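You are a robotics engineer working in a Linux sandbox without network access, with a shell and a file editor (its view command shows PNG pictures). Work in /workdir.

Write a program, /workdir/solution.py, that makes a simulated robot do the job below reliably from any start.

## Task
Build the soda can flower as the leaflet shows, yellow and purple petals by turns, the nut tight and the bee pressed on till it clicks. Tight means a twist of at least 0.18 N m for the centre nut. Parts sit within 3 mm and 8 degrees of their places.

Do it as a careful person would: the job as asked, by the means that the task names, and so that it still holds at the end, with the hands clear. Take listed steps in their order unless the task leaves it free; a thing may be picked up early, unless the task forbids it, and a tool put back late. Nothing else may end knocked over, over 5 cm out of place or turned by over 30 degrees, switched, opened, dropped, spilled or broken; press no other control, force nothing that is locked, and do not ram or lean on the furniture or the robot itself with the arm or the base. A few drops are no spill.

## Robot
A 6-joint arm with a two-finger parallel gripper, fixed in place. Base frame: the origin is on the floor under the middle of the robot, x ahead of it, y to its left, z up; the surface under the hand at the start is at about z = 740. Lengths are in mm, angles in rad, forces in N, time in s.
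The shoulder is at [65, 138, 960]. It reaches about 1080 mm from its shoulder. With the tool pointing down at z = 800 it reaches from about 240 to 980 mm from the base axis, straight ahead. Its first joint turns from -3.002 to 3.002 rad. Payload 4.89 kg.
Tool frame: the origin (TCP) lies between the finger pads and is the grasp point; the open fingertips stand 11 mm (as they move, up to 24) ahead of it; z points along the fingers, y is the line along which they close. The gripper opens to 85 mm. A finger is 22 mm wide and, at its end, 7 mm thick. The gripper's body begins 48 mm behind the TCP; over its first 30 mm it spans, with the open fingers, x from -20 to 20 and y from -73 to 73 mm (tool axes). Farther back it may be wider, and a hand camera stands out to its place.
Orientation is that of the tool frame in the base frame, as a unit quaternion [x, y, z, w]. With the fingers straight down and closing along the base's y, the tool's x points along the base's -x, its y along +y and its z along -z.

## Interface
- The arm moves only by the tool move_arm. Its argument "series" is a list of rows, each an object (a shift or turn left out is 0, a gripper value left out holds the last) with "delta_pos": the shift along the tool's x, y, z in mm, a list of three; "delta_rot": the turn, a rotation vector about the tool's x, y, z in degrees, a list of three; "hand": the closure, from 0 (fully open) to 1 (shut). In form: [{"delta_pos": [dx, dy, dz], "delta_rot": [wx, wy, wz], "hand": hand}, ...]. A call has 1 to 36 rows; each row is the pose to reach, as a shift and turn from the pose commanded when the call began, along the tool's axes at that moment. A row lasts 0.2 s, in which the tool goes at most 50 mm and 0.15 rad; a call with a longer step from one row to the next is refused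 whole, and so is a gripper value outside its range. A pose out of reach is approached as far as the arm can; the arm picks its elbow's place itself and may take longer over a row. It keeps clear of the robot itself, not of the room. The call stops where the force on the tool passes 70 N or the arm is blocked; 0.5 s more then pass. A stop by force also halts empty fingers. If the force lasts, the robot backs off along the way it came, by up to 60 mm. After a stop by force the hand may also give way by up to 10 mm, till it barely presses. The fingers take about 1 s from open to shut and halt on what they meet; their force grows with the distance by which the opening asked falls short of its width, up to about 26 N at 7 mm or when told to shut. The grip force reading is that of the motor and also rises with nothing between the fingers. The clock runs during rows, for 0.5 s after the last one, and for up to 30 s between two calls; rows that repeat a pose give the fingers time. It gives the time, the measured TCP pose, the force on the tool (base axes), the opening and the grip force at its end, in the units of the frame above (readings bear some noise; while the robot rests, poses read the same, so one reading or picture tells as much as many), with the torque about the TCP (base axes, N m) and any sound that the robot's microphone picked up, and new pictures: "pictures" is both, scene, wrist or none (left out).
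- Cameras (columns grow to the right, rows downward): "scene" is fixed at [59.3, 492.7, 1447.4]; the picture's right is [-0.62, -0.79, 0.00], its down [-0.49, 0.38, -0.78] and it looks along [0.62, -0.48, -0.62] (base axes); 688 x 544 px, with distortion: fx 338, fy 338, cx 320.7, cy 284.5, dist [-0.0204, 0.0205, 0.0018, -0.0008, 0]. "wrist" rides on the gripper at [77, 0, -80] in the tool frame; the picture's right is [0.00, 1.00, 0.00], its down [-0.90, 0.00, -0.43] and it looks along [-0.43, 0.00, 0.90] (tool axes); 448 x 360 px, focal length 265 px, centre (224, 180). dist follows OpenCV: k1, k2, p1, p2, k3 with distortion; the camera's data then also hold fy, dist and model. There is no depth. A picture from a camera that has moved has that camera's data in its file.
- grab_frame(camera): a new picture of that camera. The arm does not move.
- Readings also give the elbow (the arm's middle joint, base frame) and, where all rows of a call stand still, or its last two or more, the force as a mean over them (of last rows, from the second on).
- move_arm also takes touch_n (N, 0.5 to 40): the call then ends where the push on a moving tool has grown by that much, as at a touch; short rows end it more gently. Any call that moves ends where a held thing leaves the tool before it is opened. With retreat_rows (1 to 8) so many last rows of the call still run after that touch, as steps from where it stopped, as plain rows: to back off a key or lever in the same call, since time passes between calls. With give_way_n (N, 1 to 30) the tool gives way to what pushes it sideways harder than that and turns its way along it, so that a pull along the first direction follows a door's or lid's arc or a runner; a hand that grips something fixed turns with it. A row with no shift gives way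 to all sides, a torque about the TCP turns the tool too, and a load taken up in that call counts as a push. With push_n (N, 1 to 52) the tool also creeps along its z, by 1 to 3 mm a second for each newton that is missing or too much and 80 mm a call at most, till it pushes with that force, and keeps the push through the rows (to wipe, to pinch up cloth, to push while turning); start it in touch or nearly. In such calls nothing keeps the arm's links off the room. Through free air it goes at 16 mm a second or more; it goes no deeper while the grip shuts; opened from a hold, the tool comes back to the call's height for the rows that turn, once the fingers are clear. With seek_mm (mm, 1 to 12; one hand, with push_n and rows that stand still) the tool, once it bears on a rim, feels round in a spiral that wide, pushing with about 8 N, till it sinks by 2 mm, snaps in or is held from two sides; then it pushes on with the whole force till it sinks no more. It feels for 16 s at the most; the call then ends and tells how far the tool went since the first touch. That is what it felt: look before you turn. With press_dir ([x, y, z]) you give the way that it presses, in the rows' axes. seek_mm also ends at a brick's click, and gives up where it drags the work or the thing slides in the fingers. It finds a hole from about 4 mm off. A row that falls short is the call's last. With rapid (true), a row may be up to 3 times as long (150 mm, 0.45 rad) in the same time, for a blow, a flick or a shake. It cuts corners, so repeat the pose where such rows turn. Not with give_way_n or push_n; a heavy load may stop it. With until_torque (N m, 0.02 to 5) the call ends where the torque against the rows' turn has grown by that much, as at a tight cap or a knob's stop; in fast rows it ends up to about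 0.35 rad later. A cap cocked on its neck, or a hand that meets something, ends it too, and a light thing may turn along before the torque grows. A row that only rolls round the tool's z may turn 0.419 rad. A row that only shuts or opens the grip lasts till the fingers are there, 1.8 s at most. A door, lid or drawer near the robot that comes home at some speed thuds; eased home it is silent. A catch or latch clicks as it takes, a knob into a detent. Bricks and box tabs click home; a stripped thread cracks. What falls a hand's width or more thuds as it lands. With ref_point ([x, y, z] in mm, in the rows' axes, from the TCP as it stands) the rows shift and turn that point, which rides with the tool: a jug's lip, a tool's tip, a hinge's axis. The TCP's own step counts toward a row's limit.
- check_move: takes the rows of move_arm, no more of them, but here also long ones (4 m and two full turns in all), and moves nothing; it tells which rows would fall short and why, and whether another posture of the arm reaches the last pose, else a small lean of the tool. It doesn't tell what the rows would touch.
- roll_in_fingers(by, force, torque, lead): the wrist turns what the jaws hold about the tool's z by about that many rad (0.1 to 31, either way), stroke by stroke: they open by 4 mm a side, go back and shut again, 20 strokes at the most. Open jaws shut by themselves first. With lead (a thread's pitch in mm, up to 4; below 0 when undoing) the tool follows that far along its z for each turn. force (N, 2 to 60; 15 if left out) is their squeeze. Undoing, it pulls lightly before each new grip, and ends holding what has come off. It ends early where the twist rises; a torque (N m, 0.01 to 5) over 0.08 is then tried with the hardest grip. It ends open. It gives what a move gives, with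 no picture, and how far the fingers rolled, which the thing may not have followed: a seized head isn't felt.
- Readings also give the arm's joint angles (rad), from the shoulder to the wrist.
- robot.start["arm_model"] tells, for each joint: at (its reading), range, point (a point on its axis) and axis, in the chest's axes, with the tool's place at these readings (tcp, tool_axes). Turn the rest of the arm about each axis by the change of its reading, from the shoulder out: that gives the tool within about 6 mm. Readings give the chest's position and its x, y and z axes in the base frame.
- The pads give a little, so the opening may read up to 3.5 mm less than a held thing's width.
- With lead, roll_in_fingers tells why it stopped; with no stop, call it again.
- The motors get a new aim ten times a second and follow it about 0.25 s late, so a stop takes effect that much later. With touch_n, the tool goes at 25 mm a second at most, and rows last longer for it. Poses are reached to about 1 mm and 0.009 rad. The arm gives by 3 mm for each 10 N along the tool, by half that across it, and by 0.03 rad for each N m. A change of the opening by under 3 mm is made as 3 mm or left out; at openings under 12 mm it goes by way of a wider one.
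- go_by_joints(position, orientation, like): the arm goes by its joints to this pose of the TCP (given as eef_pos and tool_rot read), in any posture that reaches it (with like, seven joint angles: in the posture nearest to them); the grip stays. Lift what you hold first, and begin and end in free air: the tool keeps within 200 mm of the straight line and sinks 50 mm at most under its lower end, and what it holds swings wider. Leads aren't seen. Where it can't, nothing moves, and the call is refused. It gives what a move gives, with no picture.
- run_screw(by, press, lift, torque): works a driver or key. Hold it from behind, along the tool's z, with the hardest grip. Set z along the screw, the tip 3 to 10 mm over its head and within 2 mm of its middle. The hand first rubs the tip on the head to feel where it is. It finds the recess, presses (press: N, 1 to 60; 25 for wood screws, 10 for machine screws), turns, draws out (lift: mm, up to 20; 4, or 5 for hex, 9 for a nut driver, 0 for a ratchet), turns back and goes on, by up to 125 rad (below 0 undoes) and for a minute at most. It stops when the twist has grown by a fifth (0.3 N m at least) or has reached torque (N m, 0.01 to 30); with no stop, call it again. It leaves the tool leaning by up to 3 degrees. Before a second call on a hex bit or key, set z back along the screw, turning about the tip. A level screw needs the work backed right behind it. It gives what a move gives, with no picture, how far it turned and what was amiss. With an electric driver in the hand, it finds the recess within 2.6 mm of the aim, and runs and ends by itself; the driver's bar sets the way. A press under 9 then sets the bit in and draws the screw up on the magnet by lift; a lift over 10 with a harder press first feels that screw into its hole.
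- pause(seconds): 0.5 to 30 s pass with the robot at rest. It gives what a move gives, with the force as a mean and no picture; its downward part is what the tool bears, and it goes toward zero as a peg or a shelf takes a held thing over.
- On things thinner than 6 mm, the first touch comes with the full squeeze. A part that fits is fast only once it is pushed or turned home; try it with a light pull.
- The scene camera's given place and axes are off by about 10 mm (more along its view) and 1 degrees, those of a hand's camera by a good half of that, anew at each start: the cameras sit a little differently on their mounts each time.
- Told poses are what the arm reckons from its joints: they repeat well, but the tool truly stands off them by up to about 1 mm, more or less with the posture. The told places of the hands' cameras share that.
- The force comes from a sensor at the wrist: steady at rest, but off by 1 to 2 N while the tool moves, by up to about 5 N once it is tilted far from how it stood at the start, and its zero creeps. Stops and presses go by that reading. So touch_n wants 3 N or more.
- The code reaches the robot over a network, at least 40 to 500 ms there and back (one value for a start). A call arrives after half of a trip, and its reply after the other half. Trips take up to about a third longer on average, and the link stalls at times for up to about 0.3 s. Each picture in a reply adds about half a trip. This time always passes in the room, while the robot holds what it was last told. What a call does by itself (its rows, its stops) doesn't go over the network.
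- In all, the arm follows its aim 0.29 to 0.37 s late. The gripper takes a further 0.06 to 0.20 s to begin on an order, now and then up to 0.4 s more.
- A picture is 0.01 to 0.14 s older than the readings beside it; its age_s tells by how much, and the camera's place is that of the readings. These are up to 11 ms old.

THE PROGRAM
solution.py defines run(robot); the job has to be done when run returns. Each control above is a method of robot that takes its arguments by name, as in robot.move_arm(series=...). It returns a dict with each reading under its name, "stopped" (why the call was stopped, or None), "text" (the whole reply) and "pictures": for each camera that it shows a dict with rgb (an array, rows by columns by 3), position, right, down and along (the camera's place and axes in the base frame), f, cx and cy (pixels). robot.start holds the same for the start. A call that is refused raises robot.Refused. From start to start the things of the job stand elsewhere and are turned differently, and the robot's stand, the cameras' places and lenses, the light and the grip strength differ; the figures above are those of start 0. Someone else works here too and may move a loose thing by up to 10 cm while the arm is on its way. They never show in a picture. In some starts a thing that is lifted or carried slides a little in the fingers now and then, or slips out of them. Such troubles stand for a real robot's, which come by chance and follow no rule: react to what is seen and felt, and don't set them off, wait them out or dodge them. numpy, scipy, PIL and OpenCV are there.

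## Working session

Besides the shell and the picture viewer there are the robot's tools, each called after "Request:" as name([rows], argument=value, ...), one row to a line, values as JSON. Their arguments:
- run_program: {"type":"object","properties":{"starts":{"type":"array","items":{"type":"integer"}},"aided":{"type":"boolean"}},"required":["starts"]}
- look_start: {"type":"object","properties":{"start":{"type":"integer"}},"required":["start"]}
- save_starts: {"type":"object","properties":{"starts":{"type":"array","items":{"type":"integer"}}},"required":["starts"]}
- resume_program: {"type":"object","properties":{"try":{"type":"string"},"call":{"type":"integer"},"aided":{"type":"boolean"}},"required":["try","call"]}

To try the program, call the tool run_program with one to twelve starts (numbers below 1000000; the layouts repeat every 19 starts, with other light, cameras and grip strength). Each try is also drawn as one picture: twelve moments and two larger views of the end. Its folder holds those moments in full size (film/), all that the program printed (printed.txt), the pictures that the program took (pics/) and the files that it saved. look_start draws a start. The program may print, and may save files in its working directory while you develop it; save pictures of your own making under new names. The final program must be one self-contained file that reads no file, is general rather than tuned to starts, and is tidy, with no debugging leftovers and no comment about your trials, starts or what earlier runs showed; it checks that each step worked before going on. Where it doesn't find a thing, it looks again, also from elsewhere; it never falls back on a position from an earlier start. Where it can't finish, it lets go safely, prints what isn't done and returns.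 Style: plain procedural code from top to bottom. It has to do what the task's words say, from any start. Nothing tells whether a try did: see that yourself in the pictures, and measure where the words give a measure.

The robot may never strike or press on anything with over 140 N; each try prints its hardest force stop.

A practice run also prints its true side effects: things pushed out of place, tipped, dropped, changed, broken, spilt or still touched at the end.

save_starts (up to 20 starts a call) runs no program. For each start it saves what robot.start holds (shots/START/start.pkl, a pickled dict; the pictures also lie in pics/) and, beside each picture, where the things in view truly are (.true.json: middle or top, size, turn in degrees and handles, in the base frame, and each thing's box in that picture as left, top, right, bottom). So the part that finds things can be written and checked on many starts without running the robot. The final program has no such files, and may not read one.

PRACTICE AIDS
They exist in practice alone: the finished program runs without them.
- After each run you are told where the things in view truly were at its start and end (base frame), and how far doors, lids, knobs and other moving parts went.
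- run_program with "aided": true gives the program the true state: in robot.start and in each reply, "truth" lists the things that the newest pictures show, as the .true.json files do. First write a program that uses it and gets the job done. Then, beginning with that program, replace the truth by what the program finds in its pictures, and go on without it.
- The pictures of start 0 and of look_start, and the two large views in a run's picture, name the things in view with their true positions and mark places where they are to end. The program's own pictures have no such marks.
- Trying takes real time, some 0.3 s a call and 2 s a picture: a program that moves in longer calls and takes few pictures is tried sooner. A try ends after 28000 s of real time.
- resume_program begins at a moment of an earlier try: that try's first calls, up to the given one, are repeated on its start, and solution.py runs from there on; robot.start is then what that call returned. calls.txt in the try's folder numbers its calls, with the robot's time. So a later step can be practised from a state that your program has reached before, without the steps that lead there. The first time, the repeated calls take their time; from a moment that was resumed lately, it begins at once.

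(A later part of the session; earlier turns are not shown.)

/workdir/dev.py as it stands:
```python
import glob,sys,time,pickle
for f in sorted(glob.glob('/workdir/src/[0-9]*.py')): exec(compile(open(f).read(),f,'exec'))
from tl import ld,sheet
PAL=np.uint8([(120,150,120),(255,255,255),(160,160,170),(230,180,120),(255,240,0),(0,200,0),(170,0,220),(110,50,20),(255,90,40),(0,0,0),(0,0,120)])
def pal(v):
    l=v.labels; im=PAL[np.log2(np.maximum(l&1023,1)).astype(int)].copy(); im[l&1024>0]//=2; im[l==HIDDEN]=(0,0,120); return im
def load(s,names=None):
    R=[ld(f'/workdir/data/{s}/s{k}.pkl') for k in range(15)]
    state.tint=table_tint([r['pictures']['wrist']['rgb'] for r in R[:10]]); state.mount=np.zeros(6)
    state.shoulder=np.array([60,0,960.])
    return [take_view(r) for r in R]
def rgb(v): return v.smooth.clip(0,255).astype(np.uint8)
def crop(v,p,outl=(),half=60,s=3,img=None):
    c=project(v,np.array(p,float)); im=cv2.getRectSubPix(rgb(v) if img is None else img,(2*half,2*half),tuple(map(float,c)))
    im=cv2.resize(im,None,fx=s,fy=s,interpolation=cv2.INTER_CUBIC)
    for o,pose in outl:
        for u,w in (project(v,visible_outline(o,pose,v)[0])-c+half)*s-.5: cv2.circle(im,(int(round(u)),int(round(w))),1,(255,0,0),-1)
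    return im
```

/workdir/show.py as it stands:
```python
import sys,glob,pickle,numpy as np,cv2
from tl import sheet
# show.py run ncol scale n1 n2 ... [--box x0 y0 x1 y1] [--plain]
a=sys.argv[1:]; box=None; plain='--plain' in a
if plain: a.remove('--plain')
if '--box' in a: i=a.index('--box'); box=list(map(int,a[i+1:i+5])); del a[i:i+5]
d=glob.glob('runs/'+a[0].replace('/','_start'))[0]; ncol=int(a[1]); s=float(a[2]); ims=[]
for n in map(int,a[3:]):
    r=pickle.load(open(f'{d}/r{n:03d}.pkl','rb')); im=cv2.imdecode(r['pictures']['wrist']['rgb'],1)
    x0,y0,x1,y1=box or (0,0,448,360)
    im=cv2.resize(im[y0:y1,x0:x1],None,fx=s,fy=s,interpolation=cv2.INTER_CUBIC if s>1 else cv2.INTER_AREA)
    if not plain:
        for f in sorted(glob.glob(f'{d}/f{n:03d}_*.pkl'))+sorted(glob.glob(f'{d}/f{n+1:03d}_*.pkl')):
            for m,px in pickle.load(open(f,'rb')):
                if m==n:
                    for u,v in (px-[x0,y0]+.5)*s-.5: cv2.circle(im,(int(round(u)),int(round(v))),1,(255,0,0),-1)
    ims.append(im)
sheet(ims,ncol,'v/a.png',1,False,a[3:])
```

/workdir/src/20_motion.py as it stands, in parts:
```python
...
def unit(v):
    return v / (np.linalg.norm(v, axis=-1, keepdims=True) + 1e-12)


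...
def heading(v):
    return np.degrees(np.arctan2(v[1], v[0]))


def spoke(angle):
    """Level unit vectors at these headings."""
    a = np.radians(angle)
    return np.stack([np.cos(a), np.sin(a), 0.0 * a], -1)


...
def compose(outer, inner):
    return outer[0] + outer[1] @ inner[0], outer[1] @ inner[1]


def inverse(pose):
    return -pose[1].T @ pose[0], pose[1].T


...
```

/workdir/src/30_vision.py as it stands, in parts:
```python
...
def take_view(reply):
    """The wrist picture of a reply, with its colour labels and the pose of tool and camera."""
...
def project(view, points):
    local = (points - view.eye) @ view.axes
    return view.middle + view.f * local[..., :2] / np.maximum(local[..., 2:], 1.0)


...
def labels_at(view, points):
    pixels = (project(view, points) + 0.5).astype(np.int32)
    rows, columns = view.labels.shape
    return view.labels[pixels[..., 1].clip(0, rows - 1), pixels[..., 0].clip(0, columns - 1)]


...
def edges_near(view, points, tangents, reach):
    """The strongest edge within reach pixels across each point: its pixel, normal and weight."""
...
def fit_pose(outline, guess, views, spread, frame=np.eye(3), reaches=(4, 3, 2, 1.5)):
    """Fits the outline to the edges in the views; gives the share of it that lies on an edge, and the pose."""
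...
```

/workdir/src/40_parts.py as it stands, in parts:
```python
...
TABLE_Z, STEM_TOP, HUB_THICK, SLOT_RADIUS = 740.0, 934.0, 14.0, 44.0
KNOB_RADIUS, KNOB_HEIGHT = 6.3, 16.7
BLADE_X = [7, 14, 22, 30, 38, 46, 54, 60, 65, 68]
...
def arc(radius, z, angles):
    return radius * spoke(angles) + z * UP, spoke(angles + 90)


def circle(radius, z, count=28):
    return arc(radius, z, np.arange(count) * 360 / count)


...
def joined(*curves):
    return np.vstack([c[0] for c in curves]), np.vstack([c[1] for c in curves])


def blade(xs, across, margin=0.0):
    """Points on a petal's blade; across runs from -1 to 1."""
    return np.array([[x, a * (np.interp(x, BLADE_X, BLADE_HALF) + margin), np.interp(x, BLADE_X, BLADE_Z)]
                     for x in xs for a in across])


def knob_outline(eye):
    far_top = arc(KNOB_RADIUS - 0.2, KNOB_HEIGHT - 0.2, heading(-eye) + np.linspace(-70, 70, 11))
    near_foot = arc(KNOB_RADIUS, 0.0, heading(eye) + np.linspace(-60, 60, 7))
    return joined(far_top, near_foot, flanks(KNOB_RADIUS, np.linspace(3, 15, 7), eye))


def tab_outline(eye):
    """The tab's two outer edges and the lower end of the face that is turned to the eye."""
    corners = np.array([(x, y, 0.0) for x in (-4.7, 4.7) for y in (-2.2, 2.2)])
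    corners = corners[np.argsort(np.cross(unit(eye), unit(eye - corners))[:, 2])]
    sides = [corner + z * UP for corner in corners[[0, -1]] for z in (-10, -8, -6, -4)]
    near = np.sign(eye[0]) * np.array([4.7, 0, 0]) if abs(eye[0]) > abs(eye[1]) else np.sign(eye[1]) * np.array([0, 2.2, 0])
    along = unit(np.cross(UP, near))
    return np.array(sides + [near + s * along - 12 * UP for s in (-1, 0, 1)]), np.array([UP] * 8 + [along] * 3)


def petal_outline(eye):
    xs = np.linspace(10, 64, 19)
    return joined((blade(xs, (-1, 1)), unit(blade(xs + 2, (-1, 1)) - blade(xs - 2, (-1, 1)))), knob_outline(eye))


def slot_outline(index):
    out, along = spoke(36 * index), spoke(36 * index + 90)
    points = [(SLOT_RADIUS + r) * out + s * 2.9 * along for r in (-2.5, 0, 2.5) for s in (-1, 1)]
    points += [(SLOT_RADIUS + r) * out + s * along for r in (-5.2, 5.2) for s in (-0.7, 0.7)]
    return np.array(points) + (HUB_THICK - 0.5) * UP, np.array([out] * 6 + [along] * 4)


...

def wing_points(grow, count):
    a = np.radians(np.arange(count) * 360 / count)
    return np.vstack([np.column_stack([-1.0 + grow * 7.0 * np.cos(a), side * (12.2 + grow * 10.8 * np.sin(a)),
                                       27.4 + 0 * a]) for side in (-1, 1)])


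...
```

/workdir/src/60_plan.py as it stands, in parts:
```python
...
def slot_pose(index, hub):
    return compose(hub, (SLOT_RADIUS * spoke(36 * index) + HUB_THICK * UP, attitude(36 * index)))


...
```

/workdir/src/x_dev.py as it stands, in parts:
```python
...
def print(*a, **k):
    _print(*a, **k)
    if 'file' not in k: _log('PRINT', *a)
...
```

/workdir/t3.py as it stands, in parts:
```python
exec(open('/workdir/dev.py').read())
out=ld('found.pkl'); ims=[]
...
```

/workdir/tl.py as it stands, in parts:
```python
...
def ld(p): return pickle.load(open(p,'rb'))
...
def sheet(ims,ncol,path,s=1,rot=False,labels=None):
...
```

View /workdir/v/a.png

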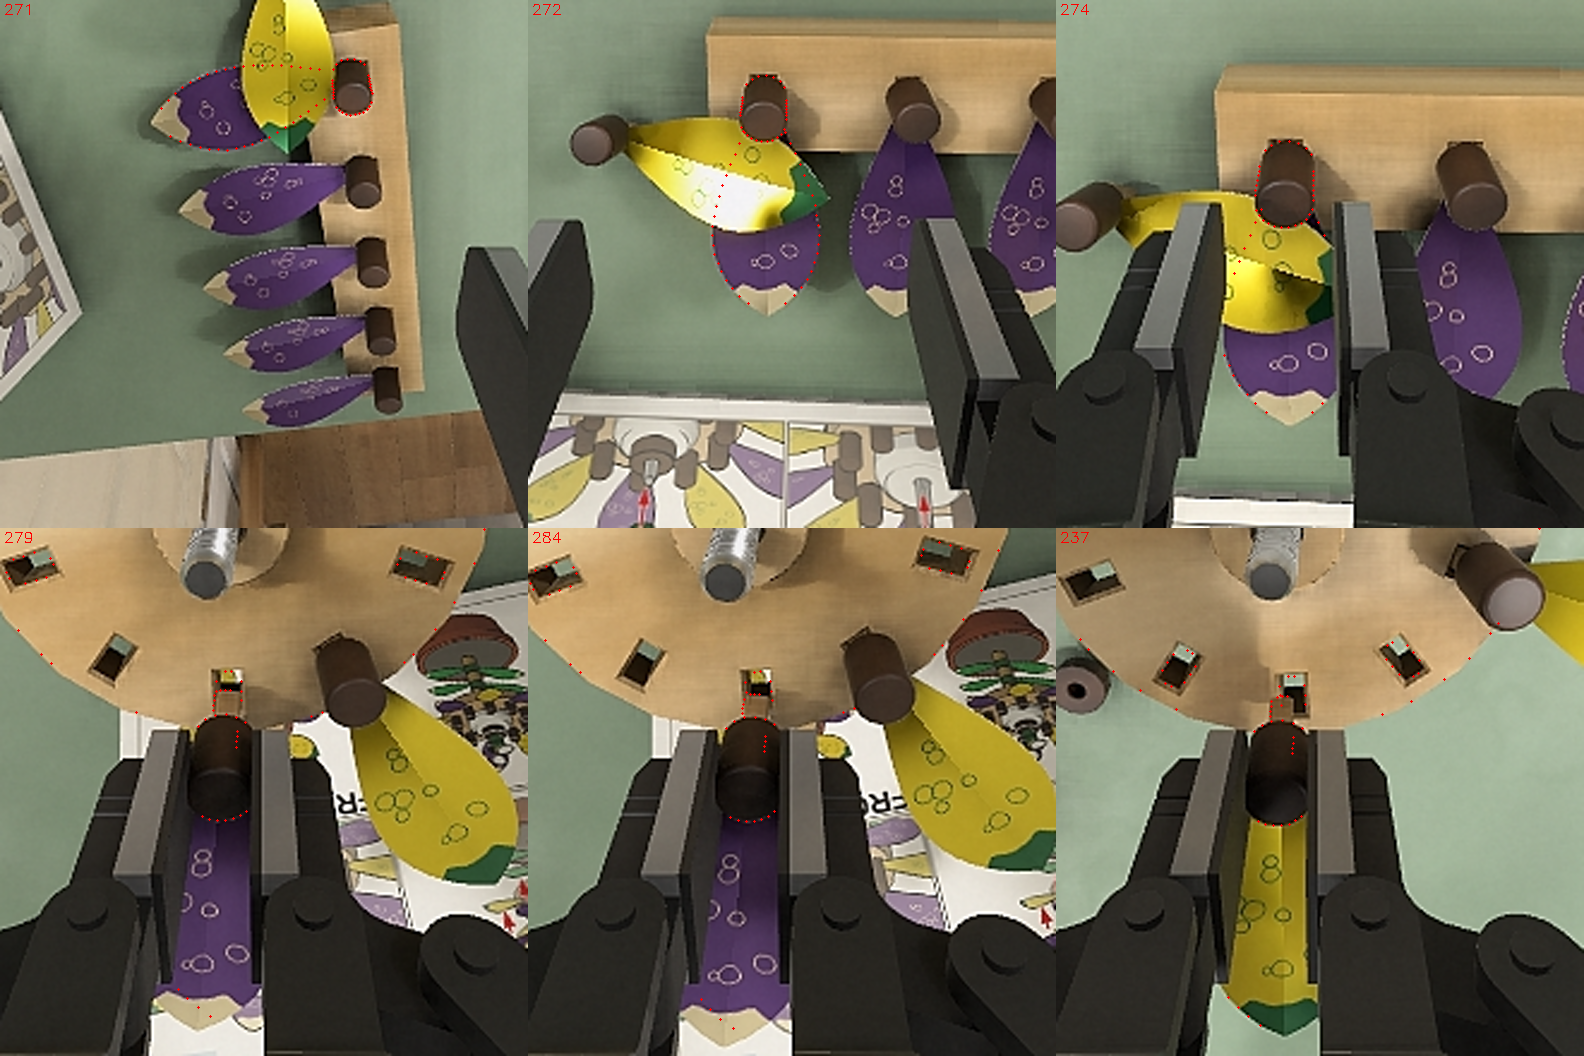

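```bash
cd /workdir && awk '/VARIANT 4 slot 5/,0' runs/019_start6/log.txt | grep -vE "POLL|err" | sed -n 7,48p | cut -c1-140; grep -h "held after" runs/019_start{6,8,25,15}/log.txt | awk '$5+0>30' | head -0
```

```text
    #264 565s paus  (626.2 -219.7 957.9) (-119 1 0) F (-0.2 0.2 -0.5) g 21.6  
STEP 1 purple #264
 pick purple (382.1 188.4 752.8)(-60.0 22.0 -0.0)
    #265 569s move  (416.4 167.0 821.1) (-140 -18 0) F (-0.4 -0.7 0.0) g 85.2 PIC 
    #266 573s move  (399.5 159.4 837.3) (-60 22 0) F (0.8 1.2 -0.6) g 60.4 PIC 
   fit64 share 0.98 (381.3 187.9 752.2)(-64.6 21.8 -2.3) moved (-0.4 -0.1 -1.1) (-0.2 -1.6 -0.7)
  recheck 0.99 
    #267 574s move  (399.2 158.9 836.4) (-65 22 -2) F (0.8 1.2 -0.1) g 21.1  
    #268 576s move  (391.9 171.1 801.2) (-65 22 -2) F (0.8 0.7 -0.1) g 21.1 PIC 
   fit65 share 0.97 (381.4 188.0 752.3)(-64.6 21.8 -1.9) moved (-0.8 0.6 -0.5) (-0.8 -2.2 1.2)
  recheck 0.98 
    #269 577s move T (387.3 178.2 780.0) (-64 22 -2) F (0.8 0.5 0.7) g 21.1  
    #270 578s move  (387.3 178.1 780.1) (-64 22 -2) F (0.7 0.5 0.3) g 12.8  
    #271 580s move  (390.2 173.0 795.0) (-64 22 -2) F (0.8 1.0 -0.2) g 12.8  
    #272 582s move  (390.0 172.8 825.4) (-64 22 -2) F (0.4 1.6 -0.5) g 12.8  
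    #273 588s move  (603.6 -171.9 944.1) (169 1 -0) F (0.0 0.2 0.4) g 12.8 PIC 
  held before (0.1 0.0 30.1)(-0.1 -0.3 0.0)
   fit66 share 0.79 (603.9 -171.9 913.8)(169.0 0.0 0.0) moved (-0.2 0.0 -0.2) (0.0 0.3 0.0)
  held after  (-0.1 -0.0 30.3)(-0.1 -0.6 0.1)
   fit67 share 0.68 (647.7 -180.2 879.0)(62.5 0.0 -0.0) moved (-0.7 -0.1 0.0) (-0.0 0.0 1.4)
  track True (647.7 -180.2 740.0) truth slotted  (648.0 -180.0 892.0) yaw 19.0 tilt 0
    #274 590s move T (603.9 -173.0 938.4) (171 1 -0) F (0.1 0.2 0.4) g 12.8  
    #275 591s move T (603.8 -172.8 932.9) (171 1 -0) F (-0.1 0.2 1.6) g 12.8  stopped in row 5: the force on the tool changed by as much as 
MISS
    #276 593s move  (603.7 -172.8 948.2) (171 1 -0) F (0.1 -0.3 -0.7) g 12.8  
    #277 594s move  (603.5 -172.8 943.3) (171 1 -0) F (0.0 -0.3 0.2) g 12.8 PIC 
  held before (-0.1 -0.0 30.3)(-0.1 -0.6 0.1)
   fit68 share 0.72 (603.7 -172.7 912.8)(170.7 -0.2 -0.0) moved (-0.1 0.1 -0.2) (0.0 0.2 0.2)
  held after  (-0.1 -0.1 30.5)(0.1 -0.8 0.1)
   fit69 share 0.72 (648.2 -180.3 879.0)(62.7 0.0 -0.0) moved (0.6 -0.0 0.0) (-0.0 -0.0 0.2)
  track True (648.2 -180.3 740.0) truth slotted  (648.0 -180.0 892.0) yaw 19.0 tilt 0
    #278 595s move T (604.9 -172.9 937.2) (171 1 -0) F (-0.5 0.3 0.4) g 12.8  
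    #279 597s move T (605.0 -173.2 932.9) (171 1 -0) F (0.3 -0.1 0.9) g 12.8  stopped in row 5: the force on the tool changed by as much as 
MISS
    #280 598s move  (603.6 -173.3 948.5) (171 1 -0) F (-0.3 -0.2 -0.6) g 12.8  
    #281 600s move  (603.6 -173.1 943.4) (171 1 -0) F (-0.3 -0.1 -0.1) g 12.8 PIC 
  held before (-0.1 -0.1 30.5)(0.1 -0.8 0.1)
   fit70 share 0.72 (603.7 -173.0 912.7)(170.6 -0.2 -0.0) moved (-0.1 0.0 -0.2) (-0.0 -0.0 -0.1)
  held after  (-0.3 -0.1 30.7)(-0.1 -0.7 0.1)
   fit71 share 0.74 (648.5 -180.1 879.1)(63.2 0.0 0.0) moved (0.3 0.2 0.1) (-0.0 0.0 0.4)
  track True (648.5 -180.1 740.0) truth slotted  (649.0 -180.0 892.0) yaw 20.0 tilt 0
    #282 601s move T (604.9 -173.5 937.4) (171 1 -0) F (-0.3 0.2 0.4) g 12.8  
```

```bash
cd /workdir && grep -B12 -E "^VARIANT [023] slot [047] " runs/019_start6/log.txt | grep PIC | cut -c1-60; python3 show.py 019/6 5 5 273 277 281 $(grep -B14 -E "^VARIANT [02] slot [47] " runs/019_start6/log.txt | grep PIC | awk '{print substr($1,2)}') --box 194 180 258 310 --plain
```

```text
    #152 327s move  (670.9 -142.0 943.4) (59 -0 -0) F (-0.5 
    #186 401s move  (608.3 -197.3 943.7) (-156 0 -0) F (-0.3
```

View /workdir/v/a.png

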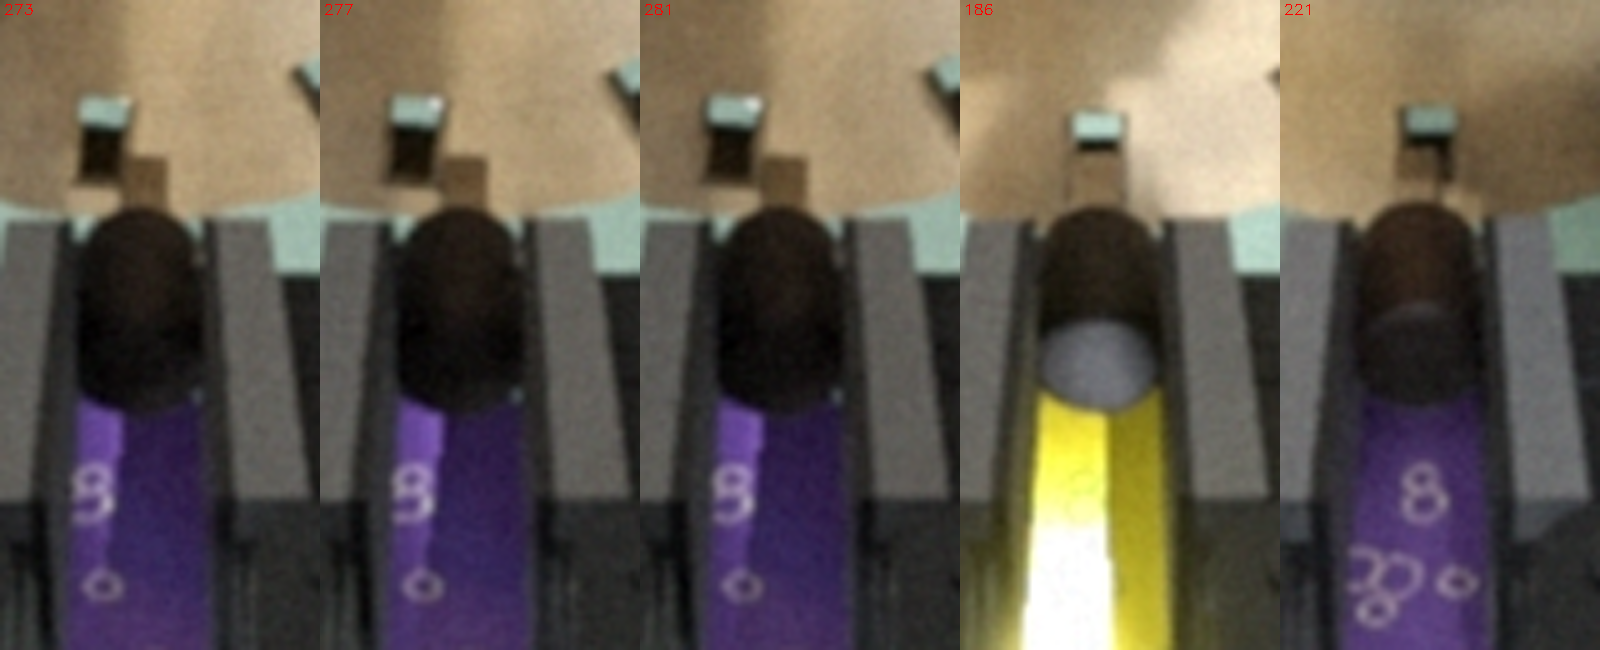

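```bash
cd /workdir && cat >> dev.py <<'E'
def rv(d,n):
    r=ld(f'/workdir/runs/{d.replace("/","_start")}/r{n:03d}.pkl'); r['pictures']['wrist']['rgb']=cv2.imdecode(r['pictures']['wrist']['rgb'],1)
    state.tint,state.mount=r['tint'],r['mount']; v=take_view(r); v.n=n; v.truth=r.get('truth',[]); v.rgb=r['pictures']['wrist']['rgb']; return v
import re
def nums(s): return [np.array(list(map(float,g.split()))) for g in re.findall(r'\(([-\d. ]+)\)',s)]
def pose_of(p,e): return p,Rotation.from_euler('ZYX',e,degrees=True).as_matrix()
def holds(d):
    """(n, held before, hub fit) for first in-hand petal views of a run"""
    L=open(f'/workdir/runs/{d.replace("/","_start")}/log.txt').read().split('\n'); out=[]; kind=None; n=0; first=False
    for i,l in enumerate(L):
        if l.startswith(' pick'): kind=l.split()[1]; first=True
        if l.startswith('    #'): n=int(l.split()[0][1:])
        if l.startswith('  held before') and first:
            first=False; p,e=nums(l); p,R=pose_of(p,e); out.append((kind,n,(p,TOOL_DOWN@R),pose_of(*nums(L[i+3])[:2])))
    return out
def resid(v,points,tangents,reach=3):
    pix,nrm,w=edges_near(v,points,tangents,reach); e=((pix-project(v,points))*nrm).sum(1)
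    return np.where((w>0.3)&(labels_at(v,points)!=HIDDEN),e,np.nan),nrm
E
cat > t4.py <<'E'
exec(open('/workdir/dev.py').read())
np.set_printoptions(precision=2,suppress=True,linewidth=220)
import warnings; warnings.simplefilter('ignore')
feat={'tab low edge':(np.array([(-4.7,y,-12) for y in(-1,0,1)],float),[0,1,0]),
 'tab side+':(np.array([(-4.7,2.2,z) for z in(-10.5,-9,-7.5,-6,-4)]),[0,0,1]),'tab side-':(np.array([(-4.7,-2.2,z) for z in(-10.5,-9,-7.5,-6,-4)]),[0,0,-1]),
 'foot':arc(6.3,0,180+np.linspace(-60,60,7)),'top':arc(6.1,16.5,np.linspace(-60,60,7))}
xs=np.array([52,56,60,63,66,68.])
for s in(-1,1): feat['blade%d'%s]=(blade(xs,(s,)),s*unit(blade(xs+1,(s,))-blade(xs-1,(s,))))
feat['crease']=(np.array([(x,0,np.interp(x,BLADE_X,BLADE_Z)+3) for x in (25,35,45,55)]),[1,0,0])
E={k:[] for k in feat}; S={k:[] for k in range(10)}; RIM=[]
for d in ['018/8','018/6','018/4','019/8','019/6','019/27','019/25','019/15']:
    for kind,n,held,hub in holds(d):
        if kind not in PETALS: continue
        v=rv(d,n); p,R=compose((v.p,v.R),held)
        for k,(P,T) in feat.items(): E[k].append(resid(v,P@R.T+p,np.broadcast_to(T,P.shape)@R.T)[0])
        k0=round(heading(hub[1].T@R[:,0])/36)
        for j in range(10):
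            P,T=slot_outline((k0+j)%10); S[j].append(resid(v,P@hub[1].T+hub[0],T@hub[1].T,2.5)[0])
        P,T=arc(54.2,14,36.*k0+np.arange(9,360,18)); RIM.append(resid(v,P@hub[1].T+hub[0],T@hub[1].T,2.5)[0])
def rep(k,e):
    e=np.array(e); m=np.nanmedian(e,0); print(k,m,'sd',1.48*np.nanmedian(abs(e-m),0),'n',np.mean(~np.isnan(e),0))
for k in feat: rep(k,E[k])
for j in (0,1,2,3,4,5): print('slot',j,np.nanmedian(S[j],0),np.mean(~np.isnan(S[j]),0))
print('rim',np.nanmedian(RIM,0))
E
python3 t4.py
```

```text
tab low edge [-0.42 -0.45 -0.35] sd [0.52 0.55 0.6 ] n [0.88 0.85 0.85]
tab side+ [-0.75 -0.97 -1.1  -0.99 -0.79] sd [1.38 1.2  1.21 1.31 1.14] n [0.85 0.91 0.9  0.85 0.79]
tab side- [-1.02 -1.09 -0.85 -0.64 -0.5 ] sd [1.08 0.98 0.9  0.85 0.91] n [0.88 0.91 0.88 0.91 0.77]
foot [-0.71 -0.33 -0.21 -0.16 -0.22 -0.3  -0.56] sd [0.32 0.41 0.44 0.38 0.37 0.38 0.34] n [0.74 1.   1.   1.   1.   1.   1.  ]
top [-0.39 -0.32 -0.25 -0.23 -0.22 -0.33  0.04] sd [0.47 0.43 0.5  0.42 0.5  0.47 0.57] n [0.11 0.73 0.79 0.87 0.9  0.87 0.3 ]
blade-1 [  nan -0.18 -0.43 -0.57 -0.39 -0.  ] sd [ nan 1.03 0.8  0.96 0.87 1.11] n [0.   0.23 0.59 0.91 0.91 0.85]
blade1 [ nan  nan 0.25 0.09 0.14 0.22] sd [ nan  nan 0.67 0.86 0.87 0.72] n [0.   0.   0.27 0.5  0.78 0.87]
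crease [-0.04 -0.26 -0.07  0.03] sd [0.86 0.95 1.78 0.84] n [0.74 0.5  0.85 0.66]
slot 0 [ 0.54 -0.47  0.26 -0.01  1.2  -0.45 -0.81 -0.79  1.83  1.92] [0.94 0.9  0.93 0.93 0.85 0.9  0.85 0.82 0.45 0.49]
slot 1 [ 0.09 -0.91 -0.11 -0.   -0.16 -0.12 -0.79 -0.86  0.31  0.12] [0.71 0.85 0.67 0.66 0.63 0.66 0.89 0.93 0.83 0.71]
slot 2 [-0.05 -0.96 -0.01 -0.43 -0.03  0.04 -0.93 -1.15 -0.26 -0.23] [0.55 0.6  0.56 0.51 0.57 0.52 0.94 0.89 0.82 0.61]
slot 3 [ 0.03 -0.64 -0.17 -0.71 -0.16  0.05 -1.06 -1.53 -0.5  -0.51] [0.68 0.66 0.68 0.62 0.73 0.68 0.89 0.9  0.71 0.71]
slot 4 [-0.   -0.58 -0.05 -0.68 -0.01 -0.76 -1.17 -1.25 -0.5  -0.62] [0.59 0.59 0.61 0.73 0.61 0.71 0.66 0.67 0.57 0.56]
slot 5 [ 0.11 -0.09  0.27 -0.22  0.6  -0.25 -1.27 -1.28 -0.63 -0.61] [0.77 0.67 0.71 0.71 0.7  0.67 0.73 0.7  0.67 0.67]
rim [0.38 0.81 0.84 1.08 0.95 1.17 1.   1.03 1.04 1.22 1.05 0.98 0.63 0.96 1.08 0.91 0.89 0.79 0.83 0.44]
```

```bash
cd /workdir && cat > t5.py <<'E'
exec(open('/workdir/dev.py').read())
def patch(v,o,ex,ey,hx,hy,res=0.05):
    X,Y=np.meshgrid(np.arange(-hx,hx,res)+res/2,np.arange(hy,-hy,-res)-res/2)
    uv=project(v,o+X[...,None]*ex+Y[...,None]*ey).astype(np.float32)
    return cv2.remap(v.rgb,uv[...,0],uv[...,1],cv2.INTER_CUBIC).astype(np.float32)
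def grid(im,res=0.05):
    im=(im/np.percentile(im,99)*255).clip(0,255).astype(np.uint8); h,w=im.shape[:2]
    for gx in range(-20,21):
        for gy in range(-20,21): cv2.circle(im,(int(w/2+gx/res),int(h/2-gy/res)),2 if gx%5==0 and gy%5==0 else 1,(255,0,0) if gx%5==0 or gy%5==0 else (0,0,255),-1)
    return im
A={j:[] for j in range(7)}
for d in ['018/8','018/6','018/4','019/8','019/6','019/27','019/25','019/15']:
    c=0
    for kind,n,held,hub in holds(d):
        if kind not in PETALS: continue
        c+=1; v=rv(d,n); p,R=compose((v.p,v.R),held); k0=round(heading(hub[1].T@R[:,0])/36)
        if c<=3:
            for j in range(6):
                q,Q=slot_pose(k0+j,hub); im=patch(v,q,Q[:,1],-Q[:,0],6,13)
                if j==0 or im[30:60].mean()>0.6*np.percentile(im,90): A[j].append(im/im[:,:20].mean())
        im=patch(v,p+R@[-4.7,0,-8],R[:,1],-R[:,2],6,13); A[6].append(im/im.mean())
sheet([grid(np.median(A[j],0)) for j in A],7,'v/a.png',1,False,[len(A[j]) for j in A])
E
python3 t5.py
```

```text
(no output)
```

View /workdir/v/a.png

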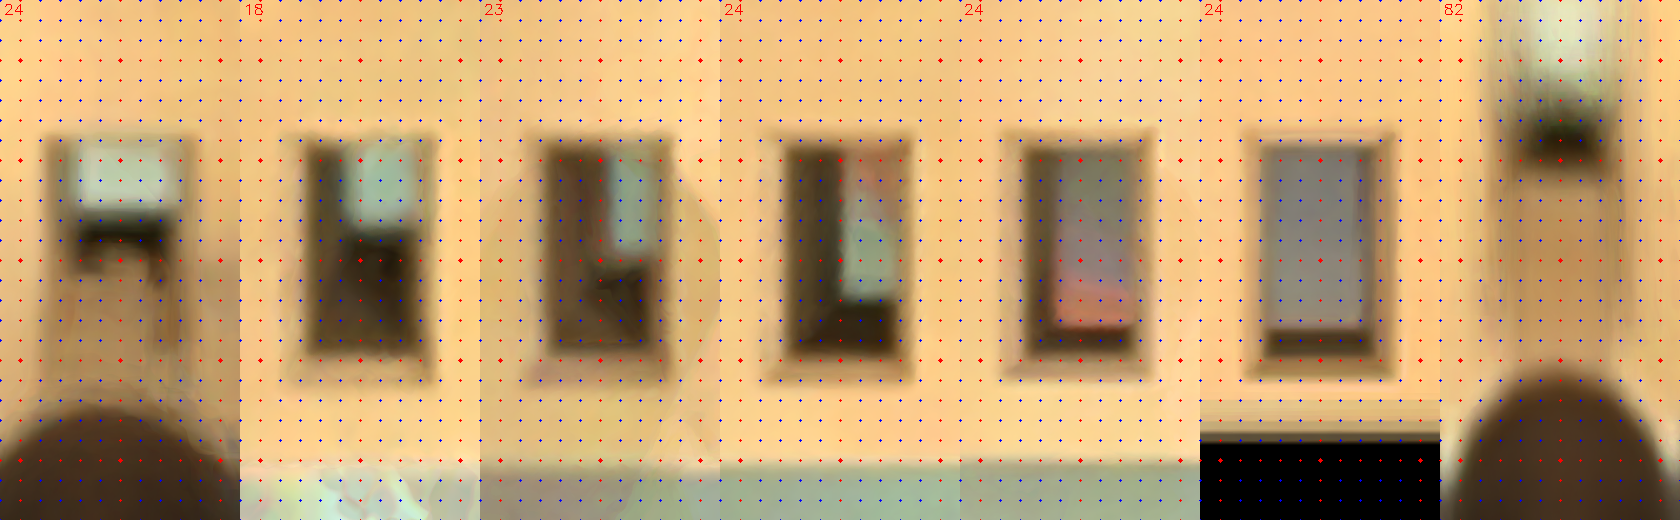

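```bash
cd /workdir && python3 - <<'E'
p='src/40_parts.py'; s=open(p).read()
s=s.replace("KNOB_RADIUS, KNOB_HEIGHT = 6.3, 16.7","KNOB_RADIUS, KNOB_HEIGHT = 6.45, 16.7")
a=s.index("def slot_outline"); b=s.index("def wing_points")
s=s[:a]+'''def held_petal_outline(eye):
    """What shows of a petal between the fingers: the tab's end, the knob and the blade's point."""
    xs, side = np.linspace(54, 66, 5), np.sign(eye[0])
    tab_end = np.array([(4.55 * side, y, -12.0) for y in (-1, -0.5, 0, 0.5, 1)]), np.tile(spoke(90), (5, 1))
    points, tangents = knob_outline(eye)
    return joined(tab_end, (points[:18], tangents[:18]), blade_edges(xs))


def slot_outline(index):
    out, along = spoke(36 * index), spoke(36 * index + 90)
    points = [(SLOT_RADIUS + r) * out + s * 2.7 * along for r in (-3, -1, 1, 3) for s in (-1, 1)]
    points += [(SLOT_RADIUS + r) * out + s * along for r in (-5.2, 5.2) for s in (-0.8, 0.8)]
    return np.array(points) + (HUB_THICK - 1) * UP, np.array([out] * 8 + [along] * 4)


def hub_outline(eye, free=range(10)):
    sides = 9.0 + 18 * np.arange(20)
    points, tangents = arc(53.8, HUB_THICK, sides)
    return joined((points - 4 * tangents, tangents), (points + 4 * tangents, tangents), *map(slot_outline, free))


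'''+s[b:]
s=s.replace('''def petal_outline(eye):
    xs = np.linspace(10, 64, 19)
    return joined((blade(xs, (-1, 1)), unit(blade(xs + 2, (-1, 1)) - blade(xs - 2, (-1, 1)))), knob_outline(eye))
''','''def blade_edges(xs):
    return blade(xs, (-1, 1)), unit(blade(xs + 2, (-1, 1)) - blade(xs - 2, (-1, 1)))


def petal_outline(eye):
    return joined(blade_edges(np.linspace(10, 64, 19)), knob_outline(eye))
''')
s=s.replace("for x in (-4.7, 4.7) for y in (-2.2, 2.2)])\n    corners = corners","for x in (-4.55, 4.55) for y in (-2.1, 2.1)])\n    corners = corners")
s=s.replace("np.array([4.7, 0, 0]) if abs(eye[0]) > abs(eye[1]) else np.sign(eye[1]) * np.array([0, 2.2, 0])","np.array([4.55, 0, 0]) if abs(eye[0]) > abs(eye[1]) else np.sign(eye[1]) * np.array([0, 2.1, 0])")
open(p,'w').write(s)
E
cat > t4.py <<'E'
exec(open('/workdir/dev.py').read())
np.set_printoptions(precision=2,suppress=True,linewidth=220)
import warnings; warnings.simplefilter('ignore')
S={k:[] for k in range(10)}; RIM=[]; H=[]
for d in ['018/8','018/6','018/4','019/8','019/6','019/27','019/25','019/15']:
    c=0; Z=[]
    for kind,n,held,hub in holds(d):
        if kind not in PETALS: continue
        c+=1; v=rv(d,n); p,R=compose((v.p,v.R),held)
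        sh,ps=fit_pose(held_petal_outline,(p,R),[v],[1.5,0.4,1.0,0.5,3,3],v.R); q,Q=compose(inverse((p,R)),ps)
        H.append([sh,*q,*Rotation.from_matrix(Q).as_rotvec(degrees=True),*(q+Q@[0,0,-12])[:2]])
        if c>3: continue
        k0=round(heading(hub[1].T@R[:,0])/36)
        sh,hub=fit_pose(hub_outline,hub,[v],[3,3,3,.01,.01,3]); Z.append(hub[0][2])
        for j in range(10):
            P,T=slot_outline((k0+j)%10); S[j].append(resid(v,P@hub[1].T+hub[0],T@hub[1].T,2.5)[0])
        P,T=arc(53.8,14,36.*k0+np.arange(9,360,18)); RIM.append(resid(v,P@hub[1].T+hub[0],T@hub[1].T,2.5)[0])
    print(d,np.array(Z))
for j in (0,1,2,3,4,5): print('slot',j,np.nanmedian(S[j],0))
print('rim',np.nanmedian(RIM,0)); H=np.array(H); m=np.median(H,0); print(m,1.48*np.median(abs(H-m),0),abs(H).max(0),sep='\n')
E
python3 t4.py
```

```text
018/8 [880.55 879.97 880.51]
018/6 [879.51 879.71 879.27]
018/4 [879.78 879.73 879.41]
019/8 [880.16 880.25 880.37]
019/6 [879.33 879.34 879.87]
019/27 [881.59 881.77 881.16]
019/25 [880.49 880.3  880.8 ]
019/15 [880.74 880.97 881.17]
slot 0 [-0.19 -0.38  0.65 -0.1   1.75 -0.32  1.62 -0.39 -0.77 -0.66  1.84  1.92]
slot 1 [ 0.28 -0.81  0.22 -0.48  0.21 -0.44  0.13 -0.61 -0.81 -0.89 -0.4  -0.37]
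slot 2 [ 0.22 -1.5   0.23 -1.16  0.23 -0.47  0.11 -0.54 -1.05 -1.16 -0.53 -0.67]
slot 3 [ 0.24 -1.24  0.22 -1.54  0.21 -1.38  0.17 -0.44 -1.2  -1.56 -0.64 -0.76]
slot 4 [ 0.34 -0.78  0.27 -1.2   0.2  -1.42  0.25 -0.79 -1.28 -1.28 -0.7  -0.76]
slot 5 [ 0.38 -0.72  0.39 -0.72  0.65 -0.98  1.31 -0.96 -1.44 -1.45 -0.39 -0.33]
rim [0.45 1.   1.04 1.3  1.35 1.49 1.6  1.59 1.76 1.39 1.33 1.49 1.42 1.44 1.41 1.15 1.17 1.08 1.03 0.9 ]
[ 0.87 -0.11  0.   -0.07  0.   -0.1  -0.33 -0.05  0.  ]
[0.13 0.22 0.06 0.19 0.02 0.42 0.45 0.23 0.06]
[1.   0.41 0.16 0.68 0.04 1.27 2.64 0.47 0.15]
```

```bash
cd /workdir && ls && wc -l src/* && cat build.sh
```

```text
build.sh
cal1.py
col.py
data
dev.py
ev.py
found.pkl
lib0.py
mont.py
mos.py
petalfit.py
pics
pol.py
runs
shots
show.py
solution.py
src
start0
t1.py
t2.py
t3.py
t4.py
t5.py
tl.py
v
   14 src/10_head.py
  174 src/20_motion.py
  196 src/30_vision.py
  174 src/40_parts.py
  133 src/50_survey.py
  232 src/60_plan.py
  332 src/70_actions.py
   81 src/80_run.py
   22 src/exp_survey.py
   14 src/exp_util.py
   73 src/x_dev.py
   46 src/x_exp1.py
 1491 total
#!/bin/bash
cd /workdir; cat src/[0-9]*.py > solution.py; [ "$1" = dev ] && cat src/x_dev.py >> solution.py; python3 -c "import ast;ast.parse(open('solution.py').read())"; wc -l solution.py
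```

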